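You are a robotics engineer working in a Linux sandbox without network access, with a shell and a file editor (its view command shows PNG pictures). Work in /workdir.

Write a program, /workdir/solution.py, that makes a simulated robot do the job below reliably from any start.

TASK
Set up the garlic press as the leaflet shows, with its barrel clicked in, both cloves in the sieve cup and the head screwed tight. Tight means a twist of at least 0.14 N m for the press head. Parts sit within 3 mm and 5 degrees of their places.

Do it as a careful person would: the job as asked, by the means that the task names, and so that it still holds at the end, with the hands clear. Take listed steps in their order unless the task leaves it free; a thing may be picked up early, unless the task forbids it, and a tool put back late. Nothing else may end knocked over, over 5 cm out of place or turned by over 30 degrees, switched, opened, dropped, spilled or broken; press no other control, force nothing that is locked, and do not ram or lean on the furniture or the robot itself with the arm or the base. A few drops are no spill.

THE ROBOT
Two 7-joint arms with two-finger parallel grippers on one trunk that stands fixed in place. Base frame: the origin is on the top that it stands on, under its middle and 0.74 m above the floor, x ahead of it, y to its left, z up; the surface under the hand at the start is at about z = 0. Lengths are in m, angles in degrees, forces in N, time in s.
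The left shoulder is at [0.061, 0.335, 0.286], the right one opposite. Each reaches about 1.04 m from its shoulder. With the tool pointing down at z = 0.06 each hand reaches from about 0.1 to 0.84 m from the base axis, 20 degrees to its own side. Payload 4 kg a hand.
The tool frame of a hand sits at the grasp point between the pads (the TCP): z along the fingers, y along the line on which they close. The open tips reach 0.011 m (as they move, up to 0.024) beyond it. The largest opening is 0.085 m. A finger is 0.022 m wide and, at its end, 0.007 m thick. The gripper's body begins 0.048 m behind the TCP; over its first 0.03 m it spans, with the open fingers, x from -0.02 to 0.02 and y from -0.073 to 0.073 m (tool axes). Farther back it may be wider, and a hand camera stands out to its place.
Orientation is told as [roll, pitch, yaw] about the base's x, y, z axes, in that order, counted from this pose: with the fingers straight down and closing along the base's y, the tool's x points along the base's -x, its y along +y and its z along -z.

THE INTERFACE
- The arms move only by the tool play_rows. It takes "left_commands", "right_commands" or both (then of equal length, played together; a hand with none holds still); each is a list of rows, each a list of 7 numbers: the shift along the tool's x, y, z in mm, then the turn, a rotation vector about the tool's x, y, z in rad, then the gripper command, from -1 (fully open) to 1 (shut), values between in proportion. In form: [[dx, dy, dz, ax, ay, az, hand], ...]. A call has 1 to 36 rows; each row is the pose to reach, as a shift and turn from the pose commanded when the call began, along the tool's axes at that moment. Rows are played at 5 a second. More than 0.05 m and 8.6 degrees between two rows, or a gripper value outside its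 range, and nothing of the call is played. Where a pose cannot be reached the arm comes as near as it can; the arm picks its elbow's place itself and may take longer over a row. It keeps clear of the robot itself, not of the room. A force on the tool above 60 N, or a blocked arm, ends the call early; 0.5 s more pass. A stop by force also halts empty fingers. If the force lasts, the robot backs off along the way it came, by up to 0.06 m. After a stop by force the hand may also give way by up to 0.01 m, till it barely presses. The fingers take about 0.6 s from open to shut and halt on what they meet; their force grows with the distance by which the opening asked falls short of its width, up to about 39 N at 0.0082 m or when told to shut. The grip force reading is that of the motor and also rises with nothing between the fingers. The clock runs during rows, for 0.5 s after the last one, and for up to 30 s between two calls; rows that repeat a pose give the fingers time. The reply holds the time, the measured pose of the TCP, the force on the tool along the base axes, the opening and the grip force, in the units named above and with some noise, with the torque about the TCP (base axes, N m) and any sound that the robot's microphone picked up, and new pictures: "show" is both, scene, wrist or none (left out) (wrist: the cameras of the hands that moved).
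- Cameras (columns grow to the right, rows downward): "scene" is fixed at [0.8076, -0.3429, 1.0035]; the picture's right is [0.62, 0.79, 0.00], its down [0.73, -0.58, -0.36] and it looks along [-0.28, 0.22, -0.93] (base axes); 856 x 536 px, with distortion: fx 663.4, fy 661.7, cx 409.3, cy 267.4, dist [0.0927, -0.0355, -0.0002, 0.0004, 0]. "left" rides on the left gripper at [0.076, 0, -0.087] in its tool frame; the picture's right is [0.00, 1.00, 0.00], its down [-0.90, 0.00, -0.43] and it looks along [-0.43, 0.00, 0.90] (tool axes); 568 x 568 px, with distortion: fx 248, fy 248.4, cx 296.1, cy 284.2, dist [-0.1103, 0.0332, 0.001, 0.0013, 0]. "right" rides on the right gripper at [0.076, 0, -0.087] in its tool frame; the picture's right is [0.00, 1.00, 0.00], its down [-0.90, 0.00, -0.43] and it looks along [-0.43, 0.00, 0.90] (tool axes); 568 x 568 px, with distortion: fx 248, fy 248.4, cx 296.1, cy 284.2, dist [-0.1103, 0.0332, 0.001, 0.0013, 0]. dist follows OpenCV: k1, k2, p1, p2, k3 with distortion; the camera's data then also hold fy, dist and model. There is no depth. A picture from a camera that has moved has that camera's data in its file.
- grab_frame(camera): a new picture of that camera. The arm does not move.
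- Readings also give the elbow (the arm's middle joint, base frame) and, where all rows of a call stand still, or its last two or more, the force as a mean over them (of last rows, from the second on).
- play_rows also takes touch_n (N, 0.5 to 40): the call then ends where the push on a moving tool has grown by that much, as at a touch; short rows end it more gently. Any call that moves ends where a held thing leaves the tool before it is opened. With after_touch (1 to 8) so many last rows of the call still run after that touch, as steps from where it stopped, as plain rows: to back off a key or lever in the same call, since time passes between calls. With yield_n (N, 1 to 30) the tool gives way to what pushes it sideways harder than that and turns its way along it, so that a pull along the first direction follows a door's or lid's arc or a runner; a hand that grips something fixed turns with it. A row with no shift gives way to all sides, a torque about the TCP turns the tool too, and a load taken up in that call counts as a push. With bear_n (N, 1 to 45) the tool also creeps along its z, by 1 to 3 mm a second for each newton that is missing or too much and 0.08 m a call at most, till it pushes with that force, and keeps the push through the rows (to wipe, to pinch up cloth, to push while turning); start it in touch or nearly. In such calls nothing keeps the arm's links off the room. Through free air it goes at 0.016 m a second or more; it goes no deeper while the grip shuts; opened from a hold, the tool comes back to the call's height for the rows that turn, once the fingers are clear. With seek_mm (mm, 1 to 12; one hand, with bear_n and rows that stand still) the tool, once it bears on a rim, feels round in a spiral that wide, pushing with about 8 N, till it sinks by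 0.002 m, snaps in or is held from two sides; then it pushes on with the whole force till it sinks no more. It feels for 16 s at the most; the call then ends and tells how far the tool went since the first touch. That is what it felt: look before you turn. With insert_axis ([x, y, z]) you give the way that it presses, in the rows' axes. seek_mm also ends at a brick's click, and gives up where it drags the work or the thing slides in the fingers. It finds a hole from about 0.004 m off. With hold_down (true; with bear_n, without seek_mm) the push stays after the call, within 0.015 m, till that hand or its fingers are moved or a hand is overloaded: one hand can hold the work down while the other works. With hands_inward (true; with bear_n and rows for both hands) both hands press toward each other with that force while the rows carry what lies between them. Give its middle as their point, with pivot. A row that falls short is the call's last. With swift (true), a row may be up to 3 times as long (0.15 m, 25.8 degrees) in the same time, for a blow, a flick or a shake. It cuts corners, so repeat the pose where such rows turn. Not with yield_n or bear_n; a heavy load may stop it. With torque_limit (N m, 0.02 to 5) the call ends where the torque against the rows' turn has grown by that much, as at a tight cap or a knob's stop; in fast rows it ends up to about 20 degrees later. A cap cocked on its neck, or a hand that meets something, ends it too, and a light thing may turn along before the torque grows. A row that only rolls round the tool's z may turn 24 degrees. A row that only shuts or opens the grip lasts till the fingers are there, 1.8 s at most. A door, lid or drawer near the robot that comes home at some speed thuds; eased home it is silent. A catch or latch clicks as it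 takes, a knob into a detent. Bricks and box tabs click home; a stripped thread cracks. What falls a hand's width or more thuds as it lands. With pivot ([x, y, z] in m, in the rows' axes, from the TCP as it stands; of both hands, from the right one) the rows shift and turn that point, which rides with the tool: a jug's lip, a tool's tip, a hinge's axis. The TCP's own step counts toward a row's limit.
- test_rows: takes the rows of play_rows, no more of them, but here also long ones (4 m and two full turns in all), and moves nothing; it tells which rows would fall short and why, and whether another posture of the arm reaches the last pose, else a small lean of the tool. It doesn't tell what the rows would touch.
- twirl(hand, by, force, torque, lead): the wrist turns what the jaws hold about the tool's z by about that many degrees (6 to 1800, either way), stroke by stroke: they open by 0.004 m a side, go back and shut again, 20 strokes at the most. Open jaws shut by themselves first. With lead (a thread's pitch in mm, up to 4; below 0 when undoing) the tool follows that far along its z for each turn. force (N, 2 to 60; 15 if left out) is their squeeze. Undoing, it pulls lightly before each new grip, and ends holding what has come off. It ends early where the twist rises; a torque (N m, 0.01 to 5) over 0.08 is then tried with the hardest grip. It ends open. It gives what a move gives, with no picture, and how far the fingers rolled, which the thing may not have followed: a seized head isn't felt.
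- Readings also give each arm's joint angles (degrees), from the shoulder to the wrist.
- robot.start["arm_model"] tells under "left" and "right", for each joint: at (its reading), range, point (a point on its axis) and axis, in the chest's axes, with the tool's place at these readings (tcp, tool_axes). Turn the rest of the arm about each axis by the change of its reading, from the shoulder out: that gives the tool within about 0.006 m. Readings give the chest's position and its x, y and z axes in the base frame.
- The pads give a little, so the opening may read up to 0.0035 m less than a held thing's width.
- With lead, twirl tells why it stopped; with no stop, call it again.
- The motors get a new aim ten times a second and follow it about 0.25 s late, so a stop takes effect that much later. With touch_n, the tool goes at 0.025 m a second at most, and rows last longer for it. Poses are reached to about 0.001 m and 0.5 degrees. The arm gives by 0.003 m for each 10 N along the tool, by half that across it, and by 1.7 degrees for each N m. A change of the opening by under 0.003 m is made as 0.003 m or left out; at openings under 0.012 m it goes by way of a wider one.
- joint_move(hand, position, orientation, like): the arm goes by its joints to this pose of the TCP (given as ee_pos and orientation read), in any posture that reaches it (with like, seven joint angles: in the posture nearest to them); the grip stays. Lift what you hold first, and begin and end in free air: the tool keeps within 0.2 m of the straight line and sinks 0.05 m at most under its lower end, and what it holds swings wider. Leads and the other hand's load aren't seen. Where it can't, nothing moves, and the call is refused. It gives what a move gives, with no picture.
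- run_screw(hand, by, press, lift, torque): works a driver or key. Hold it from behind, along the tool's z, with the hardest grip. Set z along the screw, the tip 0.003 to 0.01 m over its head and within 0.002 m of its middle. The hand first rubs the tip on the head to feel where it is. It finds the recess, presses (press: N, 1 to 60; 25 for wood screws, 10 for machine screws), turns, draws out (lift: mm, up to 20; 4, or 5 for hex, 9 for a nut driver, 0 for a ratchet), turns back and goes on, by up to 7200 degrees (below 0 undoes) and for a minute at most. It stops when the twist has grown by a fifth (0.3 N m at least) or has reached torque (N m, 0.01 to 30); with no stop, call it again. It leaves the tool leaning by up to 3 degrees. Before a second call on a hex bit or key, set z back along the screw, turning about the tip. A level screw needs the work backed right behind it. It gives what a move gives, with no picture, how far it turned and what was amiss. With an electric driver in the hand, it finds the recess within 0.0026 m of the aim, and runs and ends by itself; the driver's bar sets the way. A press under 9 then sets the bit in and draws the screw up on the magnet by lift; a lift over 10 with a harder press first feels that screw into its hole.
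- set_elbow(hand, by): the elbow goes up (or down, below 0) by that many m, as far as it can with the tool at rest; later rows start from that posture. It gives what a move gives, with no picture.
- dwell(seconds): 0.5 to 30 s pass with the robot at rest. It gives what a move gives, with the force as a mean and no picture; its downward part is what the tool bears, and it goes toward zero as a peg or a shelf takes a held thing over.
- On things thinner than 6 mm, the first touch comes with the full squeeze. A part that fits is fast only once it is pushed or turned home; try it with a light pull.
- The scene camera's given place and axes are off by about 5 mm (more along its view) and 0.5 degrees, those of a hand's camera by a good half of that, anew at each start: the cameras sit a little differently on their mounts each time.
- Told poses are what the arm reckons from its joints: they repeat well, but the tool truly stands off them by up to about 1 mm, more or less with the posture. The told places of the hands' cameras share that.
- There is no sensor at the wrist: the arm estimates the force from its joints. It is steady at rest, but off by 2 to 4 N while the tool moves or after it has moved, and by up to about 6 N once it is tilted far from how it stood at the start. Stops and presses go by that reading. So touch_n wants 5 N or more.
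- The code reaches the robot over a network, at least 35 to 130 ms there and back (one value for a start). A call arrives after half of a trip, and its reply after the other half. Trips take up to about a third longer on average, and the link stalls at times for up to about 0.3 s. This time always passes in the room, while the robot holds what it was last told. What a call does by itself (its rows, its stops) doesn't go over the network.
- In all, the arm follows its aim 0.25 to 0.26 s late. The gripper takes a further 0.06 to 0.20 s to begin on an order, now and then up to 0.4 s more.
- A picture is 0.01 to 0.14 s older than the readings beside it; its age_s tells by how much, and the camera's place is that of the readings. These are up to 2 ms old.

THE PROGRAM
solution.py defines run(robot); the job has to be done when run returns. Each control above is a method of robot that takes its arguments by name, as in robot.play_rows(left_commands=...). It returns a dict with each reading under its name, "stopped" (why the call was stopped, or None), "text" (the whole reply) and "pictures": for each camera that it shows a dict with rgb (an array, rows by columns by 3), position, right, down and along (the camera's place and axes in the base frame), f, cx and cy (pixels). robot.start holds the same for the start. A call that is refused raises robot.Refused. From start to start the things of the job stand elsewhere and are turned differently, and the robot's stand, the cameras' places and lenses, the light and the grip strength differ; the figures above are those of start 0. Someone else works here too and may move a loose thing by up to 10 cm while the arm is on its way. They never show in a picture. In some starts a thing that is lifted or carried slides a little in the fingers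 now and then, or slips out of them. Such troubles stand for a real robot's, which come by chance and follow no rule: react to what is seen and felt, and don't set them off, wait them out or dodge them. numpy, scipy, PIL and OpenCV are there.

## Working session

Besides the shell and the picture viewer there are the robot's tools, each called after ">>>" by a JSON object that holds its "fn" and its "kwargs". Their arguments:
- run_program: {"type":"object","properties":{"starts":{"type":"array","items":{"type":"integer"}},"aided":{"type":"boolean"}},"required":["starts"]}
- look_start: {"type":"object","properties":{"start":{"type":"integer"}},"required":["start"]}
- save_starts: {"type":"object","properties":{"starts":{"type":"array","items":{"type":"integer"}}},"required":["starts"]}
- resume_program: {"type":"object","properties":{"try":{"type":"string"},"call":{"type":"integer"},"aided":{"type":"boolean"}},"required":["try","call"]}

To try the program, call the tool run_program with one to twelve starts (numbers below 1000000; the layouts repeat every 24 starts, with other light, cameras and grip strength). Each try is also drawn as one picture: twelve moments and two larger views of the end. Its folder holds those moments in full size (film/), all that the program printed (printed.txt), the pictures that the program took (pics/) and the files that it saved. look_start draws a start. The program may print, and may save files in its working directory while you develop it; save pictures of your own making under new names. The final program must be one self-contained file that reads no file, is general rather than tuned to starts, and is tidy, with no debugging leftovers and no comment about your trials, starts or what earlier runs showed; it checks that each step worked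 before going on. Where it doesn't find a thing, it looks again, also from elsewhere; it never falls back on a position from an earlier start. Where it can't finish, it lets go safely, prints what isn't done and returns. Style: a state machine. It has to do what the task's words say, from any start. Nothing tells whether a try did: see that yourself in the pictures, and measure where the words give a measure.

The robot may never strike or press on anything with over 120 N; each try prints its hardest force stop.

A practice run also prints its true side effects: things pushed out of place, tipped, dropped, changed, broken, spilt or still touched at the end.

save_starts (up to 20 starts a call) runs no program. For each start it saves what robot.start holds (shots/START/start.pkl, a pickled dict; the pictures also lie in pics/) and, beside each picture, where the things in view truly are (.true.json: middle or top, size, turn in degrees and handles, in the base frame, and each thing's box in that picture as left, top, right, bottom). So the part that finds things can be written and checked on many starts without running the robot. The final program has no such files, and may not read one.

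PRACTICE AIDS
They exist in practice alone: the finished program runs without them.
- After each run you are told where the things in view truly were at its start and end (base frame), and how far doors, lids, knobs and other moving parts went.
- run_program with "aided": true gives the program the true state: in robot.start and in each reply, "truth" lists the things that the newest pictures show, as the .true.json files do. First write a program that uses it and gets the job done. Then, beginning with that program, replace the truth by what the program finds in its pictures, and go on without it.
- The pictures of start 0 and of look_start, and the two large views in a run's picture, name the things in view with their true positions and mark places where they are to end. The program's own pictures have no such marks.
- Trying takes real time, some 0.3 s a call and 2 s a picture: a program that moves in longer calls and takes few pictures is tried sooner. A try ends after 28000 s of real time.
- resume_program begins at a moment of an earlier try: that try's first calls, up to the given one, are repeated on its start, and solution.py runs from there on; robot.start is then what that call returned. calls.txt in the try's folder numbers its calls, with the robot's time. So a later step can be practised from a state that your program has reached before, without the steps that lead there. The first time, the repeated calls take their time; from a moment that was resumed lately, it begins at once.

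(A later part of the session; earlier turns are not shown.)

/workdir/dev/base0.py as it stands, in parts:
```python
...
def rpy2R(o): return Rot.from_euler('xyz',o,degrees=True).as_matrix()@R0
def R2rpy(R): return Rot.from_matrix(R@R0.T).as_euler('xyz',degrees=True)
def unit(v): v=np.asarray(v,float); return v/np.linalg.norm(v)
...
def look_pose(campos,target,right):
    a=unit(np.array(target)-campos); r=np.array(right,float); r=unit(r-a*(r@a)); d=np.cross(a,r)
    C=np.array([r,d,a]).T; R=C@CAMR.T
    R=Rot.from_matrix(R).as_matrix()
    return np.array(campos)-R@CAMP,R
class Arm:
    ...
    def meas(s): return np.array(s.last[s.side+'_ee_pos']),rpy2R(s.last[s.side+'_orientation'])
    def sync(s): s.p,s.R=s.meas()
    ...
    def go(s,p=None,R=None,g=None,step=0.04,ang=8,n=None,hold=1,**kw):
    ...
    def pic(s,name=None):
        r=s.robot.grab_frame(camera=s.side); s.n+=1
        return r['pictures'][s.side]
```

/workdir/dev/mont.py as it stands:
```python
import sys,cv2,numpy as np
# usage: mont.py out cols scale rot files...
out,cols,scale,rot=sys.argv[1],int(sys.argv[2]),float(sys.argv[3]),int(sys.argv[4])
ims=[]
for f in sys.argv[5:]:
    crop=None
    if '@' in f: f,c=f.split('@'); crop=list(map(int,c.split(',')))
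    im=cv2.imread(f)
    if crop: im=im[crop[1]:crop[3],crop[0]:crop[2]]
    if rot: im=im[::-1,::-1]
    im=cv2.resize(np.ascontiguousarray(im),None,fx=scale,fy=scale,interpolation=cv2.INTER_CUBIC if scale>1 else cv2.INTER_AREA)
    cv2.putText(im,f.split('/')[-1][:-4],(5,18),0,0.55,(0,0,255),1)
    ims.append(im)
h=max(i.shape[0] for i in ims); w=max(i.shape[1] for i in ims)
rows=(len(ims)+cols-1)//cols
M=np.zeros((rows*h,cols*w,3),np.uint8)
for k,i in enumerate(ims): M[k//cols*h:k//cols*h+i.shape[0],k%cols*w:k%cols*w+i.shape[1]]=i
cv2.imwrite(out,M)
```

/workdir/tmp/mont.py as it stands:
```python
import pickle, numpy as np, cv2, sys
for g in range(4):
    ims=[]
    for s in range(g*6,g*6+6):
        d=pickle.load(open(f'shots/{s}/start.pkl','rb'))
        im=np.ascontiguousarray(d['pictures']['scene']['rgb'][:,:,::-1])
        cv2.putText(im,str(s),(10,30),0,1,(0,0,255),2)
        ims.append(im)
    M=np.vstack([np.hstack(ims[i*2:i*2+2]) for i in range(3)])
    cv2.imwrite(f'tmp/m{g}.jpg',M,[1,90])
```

View /workdir/tmp/a.jpg

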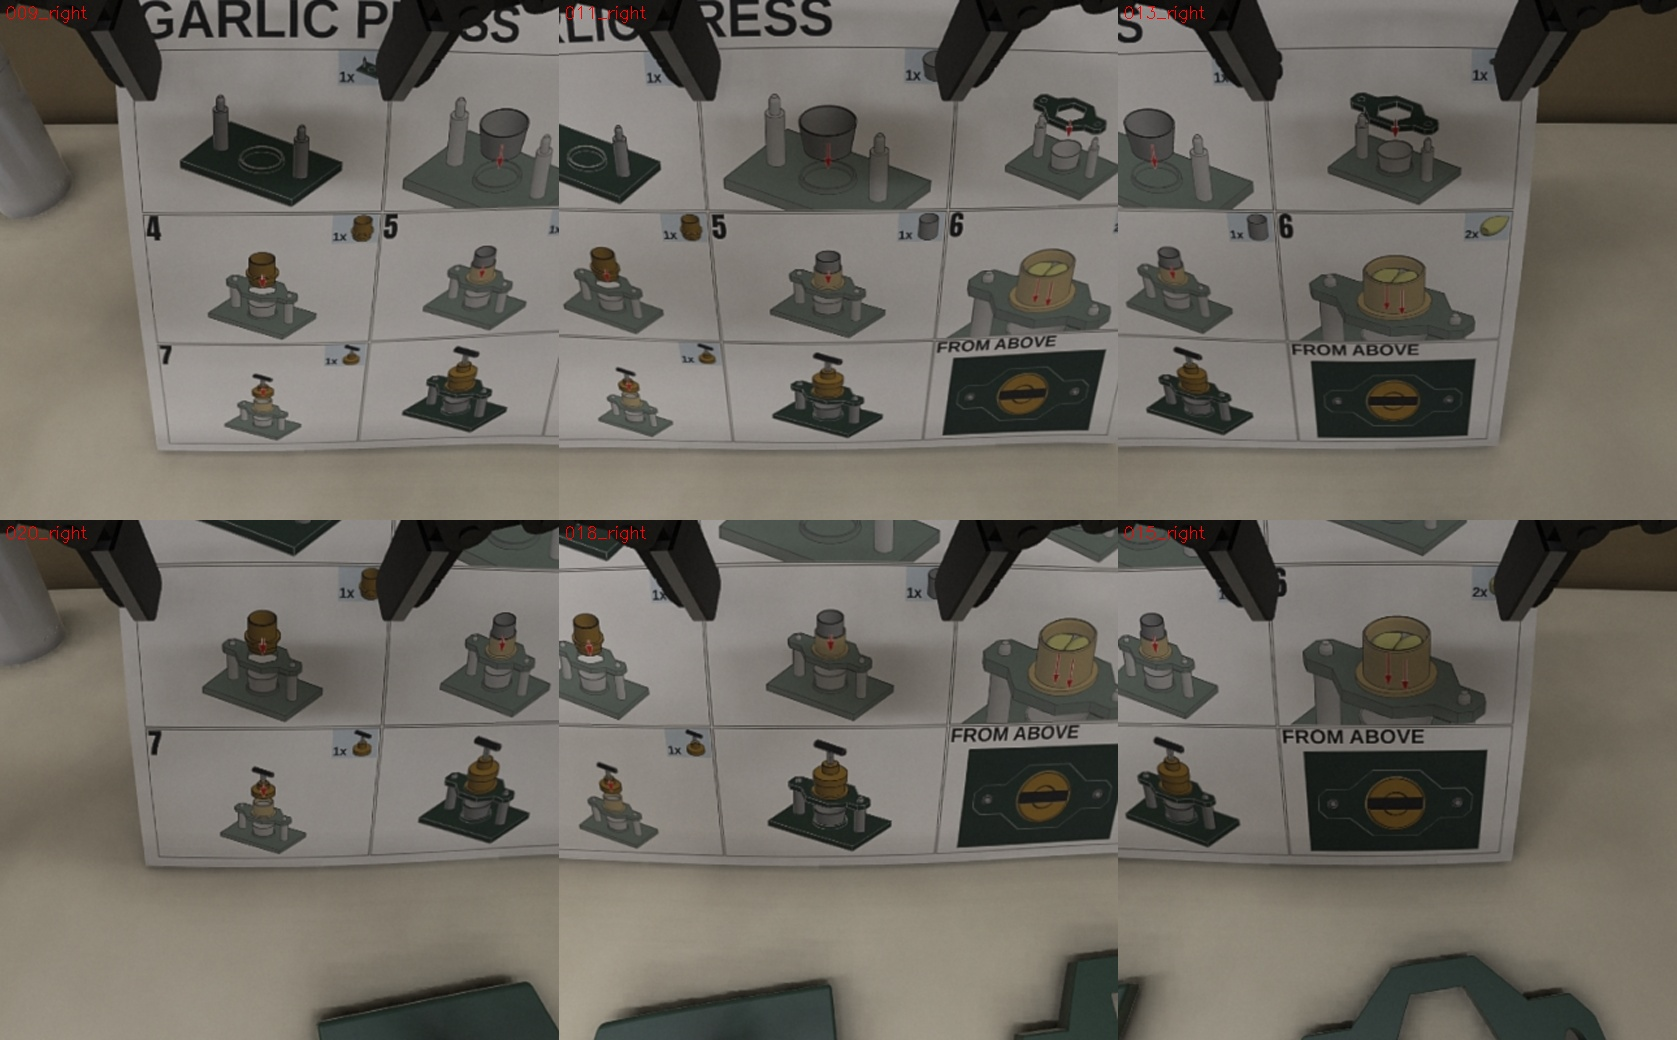

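View /workdir/tmp/b.jpg

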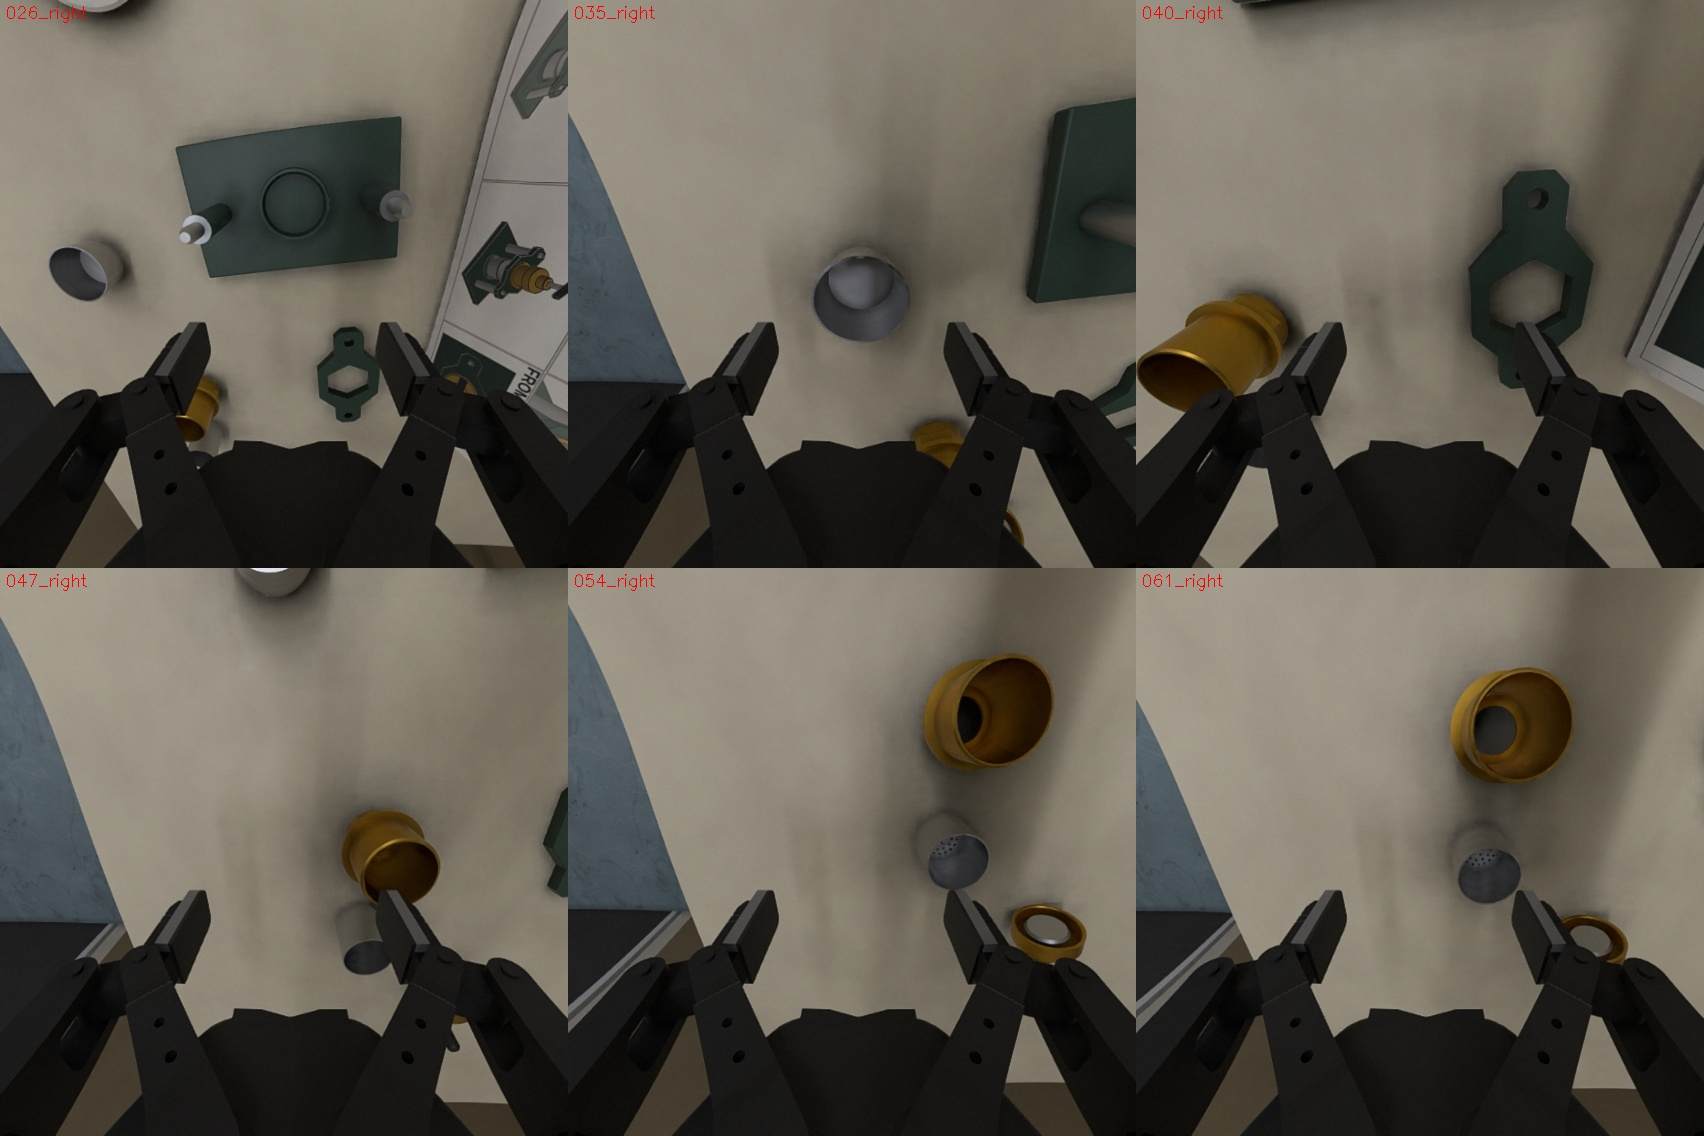

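View /workdir/runs/003_start0/film.png

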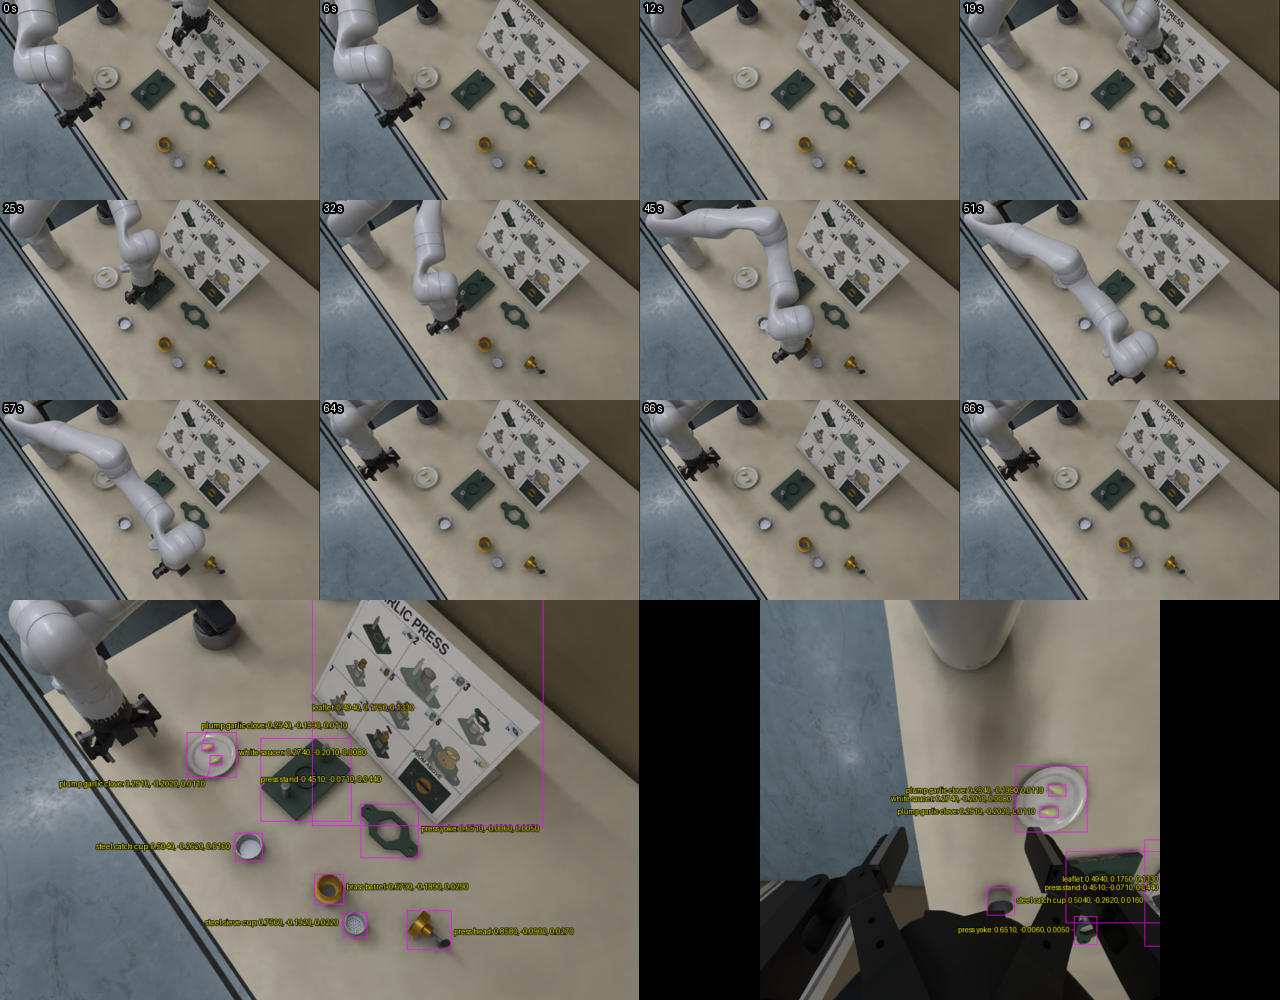

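```bash
cd /workdir; cat > dev/vis0.py <<'E'
import numpy as np, cv2, json, pickle
class Cam:
    def __init__(s,d):
        s.p=np.array(d['position'],float); R=np.array([d['right'],d['down'],d['along']],float).T
        u,_,vt=np.linalg.svd(R); s.R=u@vt
        s.f=np.array([d['f'],d.get('fy',d['f'])]); s.c=np.array([d['cx'],d['cy']]); s.k=np.array(d.get('dist',[0]*5),float)
        s.rgb=d.get('rgb')
    def proj(s,P):
        X=(np.asarray(P,float)-s.p)@s.R; z=np.maximum(X[...,2],1e-4); x=X[...,0]/z; y=X[...,1]/z; r=np.minimum(x*x+y*y,6)
        k1,k2,p1,p2,k3=s.k; a=1+r*(k1+r*(k2+r*k3))
        return np.stack([x*a+2*p1*x*y+p2*(r+2*x*x),y*a+p1*(r+2*y*y)+2*p2*x*y],-1)*s.f+s.c
    def ray(s,uv):
        uv=np.asarray(uv,float); K=np.array([[s.f[0],0,s.c[0]],[0,s.f[1],s.c[1]],[0,0,1]])
        x=cv2.undistortPointsIter(uv.reshape(-1,1,2),K,s.k,None,None,(3,40,1e-8)).reshape(uv.shape)
        d=np.concatenate([x,np.ones(x.shape[:-1]+(1,))],-1)@s.R.T
        return d/np.linalg.norm(d,axis=-1,keepdims=True)
    def plane(s,uv,z=0):
        d=s.ray(uv); return s.p+d*((z-s.p[2])/d[...,2:3])
def load(path):
    d=json.load(open(path[:-4]+'.json')); d['rgb']=cv2.imread(path)[:,:,::-1].copy(); return Cam(d)
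def start(n): return pickle.load(open(f'/workdir/shots/{n}/start.pkl','rb'))
E
cat > tmp/t.py <<'E'
exec(open('/workdir/dev/vis0.py').read())
ims=[]
for s in range(24):
    acc=[]
    xs=np.arange(1.45,-0.35,-0.005); ys=np.arange(0.75,-0.85,-0.005)
    X,Y=np.meshgrid(xs,ys,indexing='ij'); P=np.stack([X,Y,0*X],-1)
    c=Cam(start(s)['pictures']['scene']); uv=c.proj(P).astype(np.float32)
    im=cv2.remap(c.rgb,uv[...,0],uv[...,1],1)[:,:,::-1].copy()
    for y in np.arange(-0.75,0.76,0.25): cv2.line(im,(int((0.75-y)/0.005),0),(int((0.75-y)/0.005),400),(0,255,255) if abs(y)<.01 else (0,110,110),1)
    for x in np.arange(-0.25,1.4,0.25): cv2.line(im,(0,int((1.45-x)/0.005)),(400,int((1.45-x)/0.005)),(0,255,255) if abs(x)<.01 else (0,110,110),1)
    cv2.putText(im,str(s),(5,20),0,0.7,(0,0,255),2); ims.append(im)
M=np.vstack([np.hstack(ims[i*6:i*6+6]) for i in range(4)])
cv2.imwrite('/workdir/tmp/a.jpg',M)
E
python3 tmp/t.py
```

```text
(no output)
```

View /workdir/tmp/a.jpg

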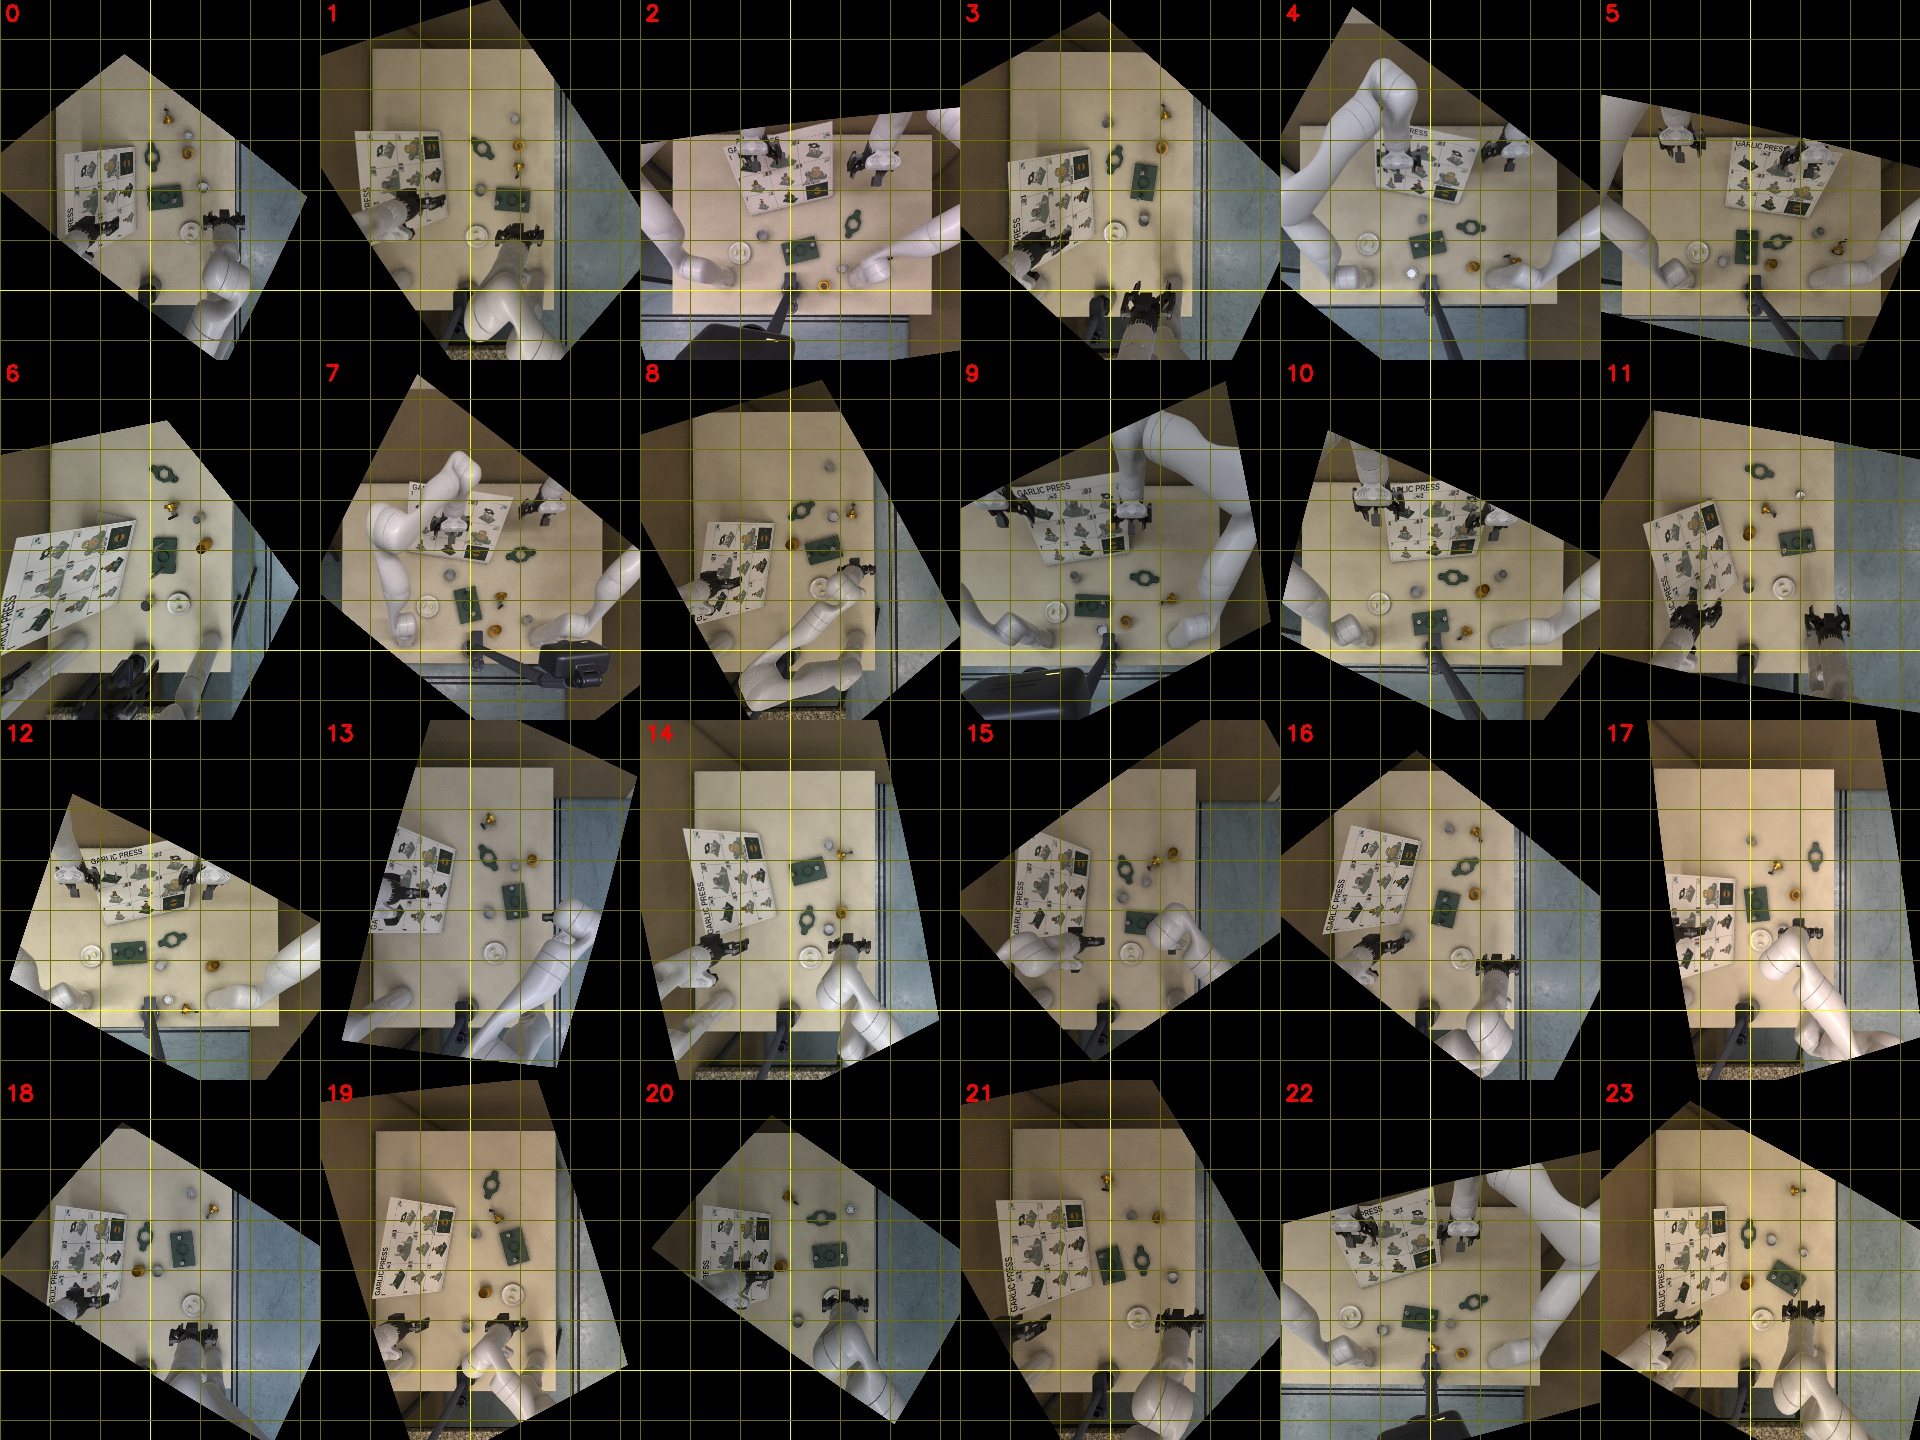

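```bash
cd /workdir
cat > tmp/t.py <<'E'
exec(open('/workdir/dev/vis0.py').read())
exec(open('/workdir/dev/base0.py').read())
import re
np.set_printoptions(precision=4,suppress=True,linewidth=200)
def fk(m,q):
    R=np.eye(3);t=np.zeros(3);pts=[];ax=[]
    for i in range(7):
        a=np.array(m['axis'][i]);p=np.array(m['point'][i]); pts.append(R@p+t); ax.append(R@a)
        Ri=Rot.from_rotvec(unit(a)*np.radians(q[i]-m['at'][i])).as_matrix()
        t=t+R@(p-Ri@p);R=R@Ri
    return R@m['tcp']+t+[0,0,0.286],R@np.array(m['tool_axes']).T,np.array(pts)+[0,0,0.286],np.array(ax)
for s in [0,1,2]:
  for side in ['left','right']:
    m=start(s)['arm_model'][side]
    p,R,pts,ax=fk(m,[0]*7); print(s,side,p,R.T.round(3).tolist()); 
    if s==0: print(np.hstack([pts,ax]))
m=start(0)['arm_model']['right']
for l in open('/workdir/runs/003_start0/printed.txt').read().split('\n')[25:50:3]:
    if not l.startswith('go'): continue
    p=np.array(re.search(r'go \[(.*?)\]',l)[1].split(),float)+np.array(re.search(r'err \[(.*?)\]',l)[1].split(),float)/1000
    q=eval(re.search(r'q (\[.*?\])',l)[1]); print((fk(m,q)[0]-p)*1000)
E
python3 tmp/t.py
```

```text
0 left [0.0601 0.3286 1.3307] [[-1.0, -0.0, 0.0], [0.0, -1.0, -0.0], [0.0, -0.0, 1.0]]
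[[ 0.06    0.33    0.1577  0.      0.     -1.    ]
 [ 0.06    0.3354  0.286  -0.0001  1.      0.    ]
 [ 0.06    0.3417  0.4965 -0.      0.      1.    ]
 [ 0.06    0.3353  0.7068 -0.0001  1.      0.    ]
 [ 0.06    0.329   0.9152  0.     -0.0001  1.    ]
 [ 0.06    0.3289  1.0212 -0.0001  1.0001  0.0001]
 [ 0.0601  0.3286  1.1887  0.0001 -0.      1.    ]]
0 right [ 0.06   -0.3287  1.3306] [[-1.0, -0.0, -0.0], [0.0, -1.0, -0.0], [-0.0, -0.0, 1.0]]
[[ 0.06   -0.33    0.1577  0.      0.      1.    ]
 [ 0.06   -0.3353  0.286   0.0001  1.      0.    ]
 [ 0.06   -0.3417  0.4964 -0.0001  0.     -1.    ]
 [ 0.0601 -0.3354  0.7068  0.      1.      0.0001]
 [ 0.0601 -0.329   0.9152 -0.      0.0001 -1.    ]
 [ 0.0601 -0.3288  1.0211 -0.      1.      0.0001]
 [ 0.06   -0.3286  1.1886  0.      0.0001 -1.    ]]
1 left [0.06   0.3287 1.3307] [[-1.0, -0.0, -0.0], [0.0, -1.0, 0.0], [-0.0, 0.0, 1.0]]
1 right [ 0.0599 -0.3285  1.3307] [[-1.0, -0.0, -0.0], [0.0, -1.0, 0.0], [-0.0, 0.0, 1.0]]
2 left [0.06   0.3286 1.3307] [[-1.0, -0.0, -0.0], [0.0, -1.0, -0.0], [-0.0, -0.0, 1.0]]
2 right [ 0.0601 -0.3286  1.3307] [[-1.0, 0.0, 0.0], [-0.0, -1.0, 0.0], [0.0, 0.0, 1.0]]
[ 0.6047 -0.2433  0.2414]
[-0.1936  0.7287  0.6746]
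[ 0.3922 -0.0775  0.5576]
[-0.0528 -0.1739 -0.1359]
[-0.4034 -0.5237 -0.0578]
[ 0.0092 -0.7942  0.321 ]
[-0.2591  0.4425  0.7345]
[-0.0761  0.1333  0.1561]
```

```bash
cd /workdir; cat > dev/ik0.py <<'E'
L1,L2,L3=0.4208,0.3143,0.3095
QMAX=np.array([175,126,175,145,175,117,175.])
def zyz(M):
    b=np.arccos(np.clip(M[...,2,2],-1,1)); a=np.arctan2(M[...,1,2],M[...,0,2]); c=np.arctan2(M[...,2,1],-M[...,2,0])
    return np.degrees(np.stack([a,b,c],-1))
def wrap(a): return (a+180)%360-180
def ik(side,p,R,psi):
    s=-1 if side=='left' else 1; S=np.array([0.06,-0.33*s,0.286]); W=p-L3*R[:,2]; v=W-S; d=np.linalg.norm(v)
    if not 0.245<d<0.733: return []
    v=v/d; up=unit(np.array([0,0,1.])-v*v[2]); sd=np.cross(up,v)
    a=(L1*L1-L2*L2+d*d)/(2*d); h=np.sqrt(L1*L1-a*a); e=np.cos(np.radians(psi))*up+np.sin(np.radians(psi))*sd
    E=S+a*v+h*e; u=(E-S)/L1; f=(W-E)/L2; n=unit(np.cross(u,f)); q4=np.degrees(np.arccos(u@f))
    A=zyz(np.array([np.cross(n,u),n,u]).T); B=zyz(np.array([np.cross(n,f),n,f])@R@np.diag([-1,-1,1]))
    out=[]
    for fa in (0,1):
      for fb in (0,1):
        x=wrap(A*[1,1-2*fa,1]+[180*fa,0,180*fa]); y=wrap(B*[1,1-2*fb,1]+[180*fb,0,180*fb])
        q=np.array([s*x[0],x[1],-s*x[2],q4,-s*y[0],y[1],-s*y[2]])
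        if (abs(q)<QMAX-2).all(): out.append(q)
    return out
def best_q(side,p,R,q0,psis=range(-60,61,10)):
    c=[(np.abs(q-q0).sum()*0.3+abs(ps)+3*np.maximum(0,20-(QMAX-abs(q))).sum(),tuple(q)) for ps in psis for q in ik(side,np.array(p,float),R,ps)]
    return np.array(min(c)[1]) if c else None
def jm(A,p,R,verbose=False,**kw):
    q0=np.array(A.last[A.side+'_joint angles']); q=best_q(A.side,p,R,q0,**kw)
    if q is None: print('no ik',p); return False
    t=A.last['t']
    try: r=A.robot.joint_move(hand=A.side,position=[float(x) for x in p],orientation=[float(x) for x in R2rpy(R)],like=[float(x) for x in q])
    except A.robot.Refused as e: print('REFUSED',np.round(p,3),np.round(q),e); return False
    A.last=r; A.p,A.R=np.array(p,float),R; mp,mR=A.meas()
    print('jm',np.round(p,3),np.round(R2rpy(R)),'err',np.round((mp-p)*1000,1),round(np.degrees(Rot.from_matrix(mR.T@R).magnitude()),1),'dq',np.round(r[A.side+'_joint angles']-q),'q',np.round(q),'dt %.1f'%(r['t']-t),r['stopped'])
    extra(r)
    if r['stopped']: A.sync()
    return True
def extra(r):
    for l in r['text'].split('\n'):
        if not l.startswith(('t:','left_','right_','chest','truth','left joints','right joints')): print('   >>',l[:300])
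def look(A,target,dist,az,el,flip=1):
    t=np.array(target,float); d=np.array([np.cos(np.radians(az))*np.cos(np.radians(el)),np.sin(np.radians(az))*np.cos(np.radians(el)),np.sin(np.radians(el))])
    right=flip*np.array([-np.sin(np.radians(az)),np.cos(np.radians(az)),0])
    return look_pose(t+d*dist,t,right)
E
cat > dev/ex2.py <<'E'
def run(robot):
    A=Arm(robot,'right'); L=Arm(robot,'left')
    jm(L,[0.4,0.3,0.4],rpy2R([0,0,0]))
    # long moves, flips
    jm(A,[0.5,-0.2,0.2],rpy2R([0,0,180]))
    jm(A,[0.5,-0.2,0.2],rpy2R([0,0,10]))
    jm(A,[0.5,-0.2,0.2],rpy2R([0,0,-10]))
    jm(A,[0.5,-0.2,0.2],rpy2R([0,0,90]))
    jm(A,[0.5,-0.2,0.201],rpy2R([0,0,90]))
    jm(A,[0.5,-0.2,0.25],rpy2R([0,0,90]),psis=[40])
    for k in range(3):
        A.go(A.p+[0,0,0.05*(-1)**k]); extra(A.last)
    jm(A,[0.5,-0.2,0.25],rpy2R([0,0,90]),psis=[0])
    for k in range(3):
        A.go(A.p+[0,0,0.05*(-1)**k]); extra(A.last)
    A.go([0.75,-0.1,0.3]); extra(A.last); A.sync()
    r=robot.test_rows(right_commands=[[0,0,500,0,0,0,-1]]); print(r['text'][:600])
    jm(A,[0.5,-0.2,0.3],rpy2R([0,0,90]))
    # through the leaflet?
    jm(A,[0.5,0.0,0.2],rpy2R([0,0,90]))
    jm(A,[0.5,0.0,0.35],rpy2R([0,0,90]))
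    jm(A,[0.3,-0.3,0.2],rpy2R([0,0,90]))
    for g in [-0.5,0,0.5,0.8,1,-1]:
        A.go(g=g,hold=2); A.pic()
    jm(A,[0.5,0.0,0.2],rpy2R([0,0,90]))
    jm(A,[0.4,0.17,0.12],rpy2R([0,0,90]))
E
cat dev/base0.py dev/ik0.py dev/ex2.py > solution.py
```

```text
(no output)
```

>>> {"fn": "run_program", "kwargs": {"starts": [0]}}

```text
start 0: the program ran to its end; ended at 80 s after 34 calls; force stops 0; side effects: none; picture: runs/004_start0/film.png
truly, at the start (base frame, m): press stand middle [0.451, -0.071, 0.044], turned 97.0 degrees; steel catch cup middle [0.504, -0.262, 0.016], turned 45.0 degrees; press yoke middle [0.651, -0.006, 0.005], turned -174.0 degrees; steel sieve cup middle [0.756, -0.192, 0.022], turned -34.0 degrees; plump garlic clove middle [0.254, -0.199, 0.011], turned -12.0 degrees; plump garlic clove middle [0.291, -0.202, 0.011], turned 4.0 degrees; brass barrel middle [0.673, -0.189, 0.029], turned 108.0 degrees; press head middle [0.858, -0.09, 0.027], turned -58.0 degrees; leaflet middle [0.494, 0.175, 0.133], turned 0.0 degrees; white saucer middle [0.274, -0.201, 0.008], turned -5.0 degrees
truly, at the end (base frame, m): press stand middle [0.451, -0.071, 0.044], turned 97.0 degrees; steel catch cup middle [0.504, -0.262, 0.016], turned 45.0 degrees; press yoke middle [0.651, -0.006, 0.005], turned -174.0 degrees; steel sieve cup middle [0.756, -0.192, 0.022], turned -34.0 degrees; plump garlic clove middle [0.254, -0.199, 0.011], turned -12.0 degrees; plump garlic clove middle [0.291, -0.202, 0.011], turned 4.0 degrees; brass barrel middle [0.673, -0.189, 0.029], turned 108.0 degrees; press head middle [0.858, -0.09, 0.027], turned -58.0 degrees; leaflet middle [0.494, 0.175, 0.133], turned 0.0 degrees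; white saucer middle [0.274, -0.201, 0.008], turned -5.0 degrees
. 90.] err [ 0.  -0.2  0.4] 0.2 F [1.6, 0.7, -0.9] M [-0.05, 0.31, -0.08] w 0.0853 0.0 q [17.4, 21.2, 1.8, 81.3, -0.8, 77.6, -105.6] None
   >> stops so far: 1
go [ 0.75 -0.1   0.3 ] [ 0.  0. 90.] err [-63.  -25.1  -0.4] 0.1 F [-0.4, -0.2, 0.5] M [0.06, -0.08, 0.05] w 0.0853 0.1 q [18.0, 63.4, 3.8, 1.1, -3.9, 115.6, -108.0] None
   >> right hand out of reach, approached as far as the arm can: row 6 (row 6: joint 4 at its end (1 is at the shoulder); short by 0.029 m and 0.0 degrees)
   >> stops so far: 1
every row is in reach
jm [ 0.5 -0.2  0.3] [ 0.  0. 90.] err [-0.1 -0.2  0.3] 0.2 dq [ 1. -0.  2.  0. -1. -0.  1.] q [  16.   21.   -0.   81.   -0.   77. -106.] dt 4.4 None
   >> the left upper arm leant on something, up to 7 N
   >> stops so far: 1
jm [0.5 0.  0.2] [ 0.  0. 90.] err [-0.3  0.4 -0.7] 0.1 dq [ 1. -0.  1.  0. -1. -0.  1.] q [  37.   37.   -0.   73.   -0.   69. -127.] dt 1.8 None
   >> stops so far: 1
jm [0.5  0.   0.35] [ 0.  0. 90.] err [-0.4 -0.1 -0.1] 0.1 dq [ 1. -0.  2.  0. -1. -0.  1.] q [  37.   34.   -0.   51.   -0.   95. -127.] dt 2.1 None
   >> stops so far: 1
jm [ 0.3 -0.3  0.2] [ 0.  0. 90.] err [-0.2 -0.1  0.2] 0.1 dq [ 6. -0.  6.  0.  0.  0.  0.] q [  7.  -0.  -0. 129.  -0.  51. -97.] dt 4.2 None
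   >> stops so far: 1
go [ 0.3 -0.3  0.2] [ 0.  0. 90.] err [-0.1  0.   0.1] 0.1 F [0.9, 0.6, 2.0] M [0.09, 0.22, -0.1] w 0.0641 0.0 q [13.2, -0.6, 6.4, 129.4, 0.0, 51.2, -96.9] None
go [ 0.3 -0.3  0.2] [ 0.  0. 90.] err [-0.1  0.   0.1] 0.1 F [0.9, 0.7, 2.1] M [0.09, 0.21, -0.1] w 0.0421 0.0 q [13.2, -0.6, 6.4, 129.4, 0.0, 51.2, -96.9] None
go [ 0.3 -0.3  0.2] [ 0.  0. 90.] err [-0.2  0.   0. ] 0.1 F [0.8, 0.7, 2.1] M [0.09, 0.2, -0.1] w 0.0212 0.1 q [13.2, -0.6, 6.4, 129.4, 0.0, 51.2, -96.9] None
go [ 0.3 -0.3  0.2] [ 0.  0. 90.] err [-0.2  0.   0.1] 0.1 F [0.9, 0.5, 1.9] M [0.11, 0.22, -0.09] w 0.0083 0.1 q [13.2, -0.6, 6.4, 129.4, 0.0, 51.2, -96.9] None
go [ 0.3 -0.3  0.2] [ 0.  0. 90.] err [-0.2  0.   0.1] 0.1 F [0.8, 0.6, 2.1] M [0.1, 0.2, -0.1] w 0.0 27.5 q [13.2, -0.6, 6.4, 129.4, 0.0, 51.2, -96.9] None
go [ 0.3 -0.3  0.2] [ 0.  0. 90.] err [-0.2  0.   0. ] 0.1 F [0.9, 0.6, 2.0] M [0.1, 0.22, -0.1] w 0.0853 0.0 q [13.2, -0.6, 6.4, 129.4, 0.0, 51.2, -96.9] None
jm [0.5 0.  0.2] [ 0.  0. 90.] err [-0.2  0.2 -0.2] 0.1 dq [ 1. -0.  1.  0. -1.  0.  1.] q [  37.   37.   -0.   73.   -0.   69. -127.] dt 3.3 None
   >> stops so far: 1
REFUSED [0.4  0.17 0.12] [  56.   49.   -0.   65.    0.   65. -146.] it found no way there; nothing moved
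```

```bash
cd /workdir; head -n 32 runs/004_start0/printed.txt | cut -c1-260; ls runs/004_start0/pics | grep png
```

```text
jm [0.4 0.3 0.4] [0. 0. 0.] err [ 21.6 -41.5 -32.3] 2.0 dq [19.  3. 16. -1.  0. -5. -3.] q [-62.  18. -91.  86.  18.  94. 152.] dt 3.1 stopped (left hand): the arm was blocked; the commanded pose is now the measured one
   >> the left upper arm leant on something, up to 20 N
   >> stops so far: 1
   >> stopped (left hand): the arm was blocked; the commanded pose is now the measured one
jm [ 0.5 -0.2  0.2] [  0.   0. 180.] err [ 0.3 -0.1 -0.2] 0.1 dq [-1. -1. -1.  1.  1. -0. -0.] q [ 30.  27.  20.  93. -10.  61.  -7.] dt 11.2 None
   >> stops so far: 1
jm [ 0.5 -0.2  0.2] [ 0.  0. 10.] err [ 0.   0.3 -0.4] 0.3 dq [-0.  1. -1. -1.  1.  1. -1.] q [ -8.  30. -38.  93.  20.  63. 155.] dt 8.9 None
   >> stops so far: 1
jm [ 0.5 -0.2  0.2] [  0.   0. -10.] err [ 0.  -0.2 -0.1] 0.2 dq [ 0.  1.  1. -1.  0. -0.  1.] q [ -8.  30. -38.  93.  20.  63. 135.] dt 1.8 None
   >> stops so far: 1
jm [ 0.5 -0.2  0.2] [ 0.  0. 90.] err [-0.2  0.1  0.3] 0.0 dq [ 0.  0.  0. -1. -0.  0.  0.] q [   3.   27.  -20.   93.   10.   61. -116.] dt 13.3 None
   >> stops so far: 1
jm [ 0.5   -0.2    0.201] [ 0.  0. 90.] err [-0.2  0.1 -0.7] 0.0 dq [ 0.  1.  1. -0. -0. -0.  0.] q [   3.   27.  -20.   93.   10.   61. -116.] dt 0.8 None
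   >> stops so far: 1
jm [ 0.5  -0.2   0.25] [ 0.  0. 90.] err [-0.4 -0.2  0.7] 0.2 dq [ 1. -3. -1.  2.  3. -1. -1.] q [ 56.  37.  67.  88. -34.  78. -75.] dt 4.6 None
   >> the left upper arm leant on something, up to 5 N
   >> stops so far: 1
go [ 0.5 -0.2  0.3] [ 0.  0. 90.] err [-0.4  0.1  0.1] 0.0 F [0.1, 0.5, 0.1] M [-0.01, 0.21, -0.04] w 0.0853 0.0 q [56.3, 31.1, 66.9, 83.0, -28.5, 84.4, -79.7] None
   >> the left upper arm leant on something, up to 4 N
   >> stops so far: 1
go [ 0.5  -0.2   0.25] [ 0.  0. 90.] err [-0.1 -0.4 -0.2] 0.1 F [1.6, 0.1, 0.8] M [-0.05, 0.36, 0.11] w 0.0853 0.0 q [56.2, 33.9, 66.0, 89.4, -31.5, 77.4, -76.8] None
   >> stops so far: 1
go [ 0.5 -0.2  0.3] [ 0.  0. 90.] err [0.  0.3 0.3] 0.0 F [0.8, -0.1, -1.6] M [-0.01, 0.29, -0.04] w 0.0853 0.2 q [56.3, 31.1, 67.0, 83.0, -28.6, 84.5, -79.7] None
   >> stops so far: 1
jm [ 0.5  -0.2   0.25] [ 0.  0. 90.] err [0.  0.1 0.4] 0.2 dq [ 0.  0.  1. -0. -1.  0.  1.] q [  16.   23.   -0.   88.   -0.   69. -106.] dt 3.7 None
   >> stops so far: 1
go [ 0.5 -0.2  0.3] [ 0.  0. 90.] err [ 0.  -0.3  0.3] 0.2 F [0.9, 0.1, 0.1] M [0.05, 0.09, 0.02] w 0.0853 0.1 q [17.1, 21.2, 1.4, 81.3, -0.6, 77.6, -105.7] None
   >> stops so far: 1
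go [ 0.5  -0.2   0.25] [ 0.  0. 90.] err [ 0.1 -0.5 -0.2] 0.2 F [-0.7, -0.1, 1.6] M [-0.07, -0.01, -0.17] w 0.0853 0.1 q [17.2, 23.3, 1.5, 87.7, -0.8, 69.2, -105.6] None
   >> stops so far: 1
go [ 0.5 -0.2  0.3] [ 0.  0. 90.] err [ 0.  -0.2  0.4] 0.2 F [1.6, 0.7, -0.9] M [-0.05, 0.31, -0.08] w 0.0853 0.0 q [17.4, 21.2, 1.8, 81.3, -0.8, 77.6, -105.6] None
   >> stops so far: 1
000_left.png
000_right.png
000_scene.png
030_right.png
032_right.png
034_right.png
037_right.png
039_right.png
041_right.png
```

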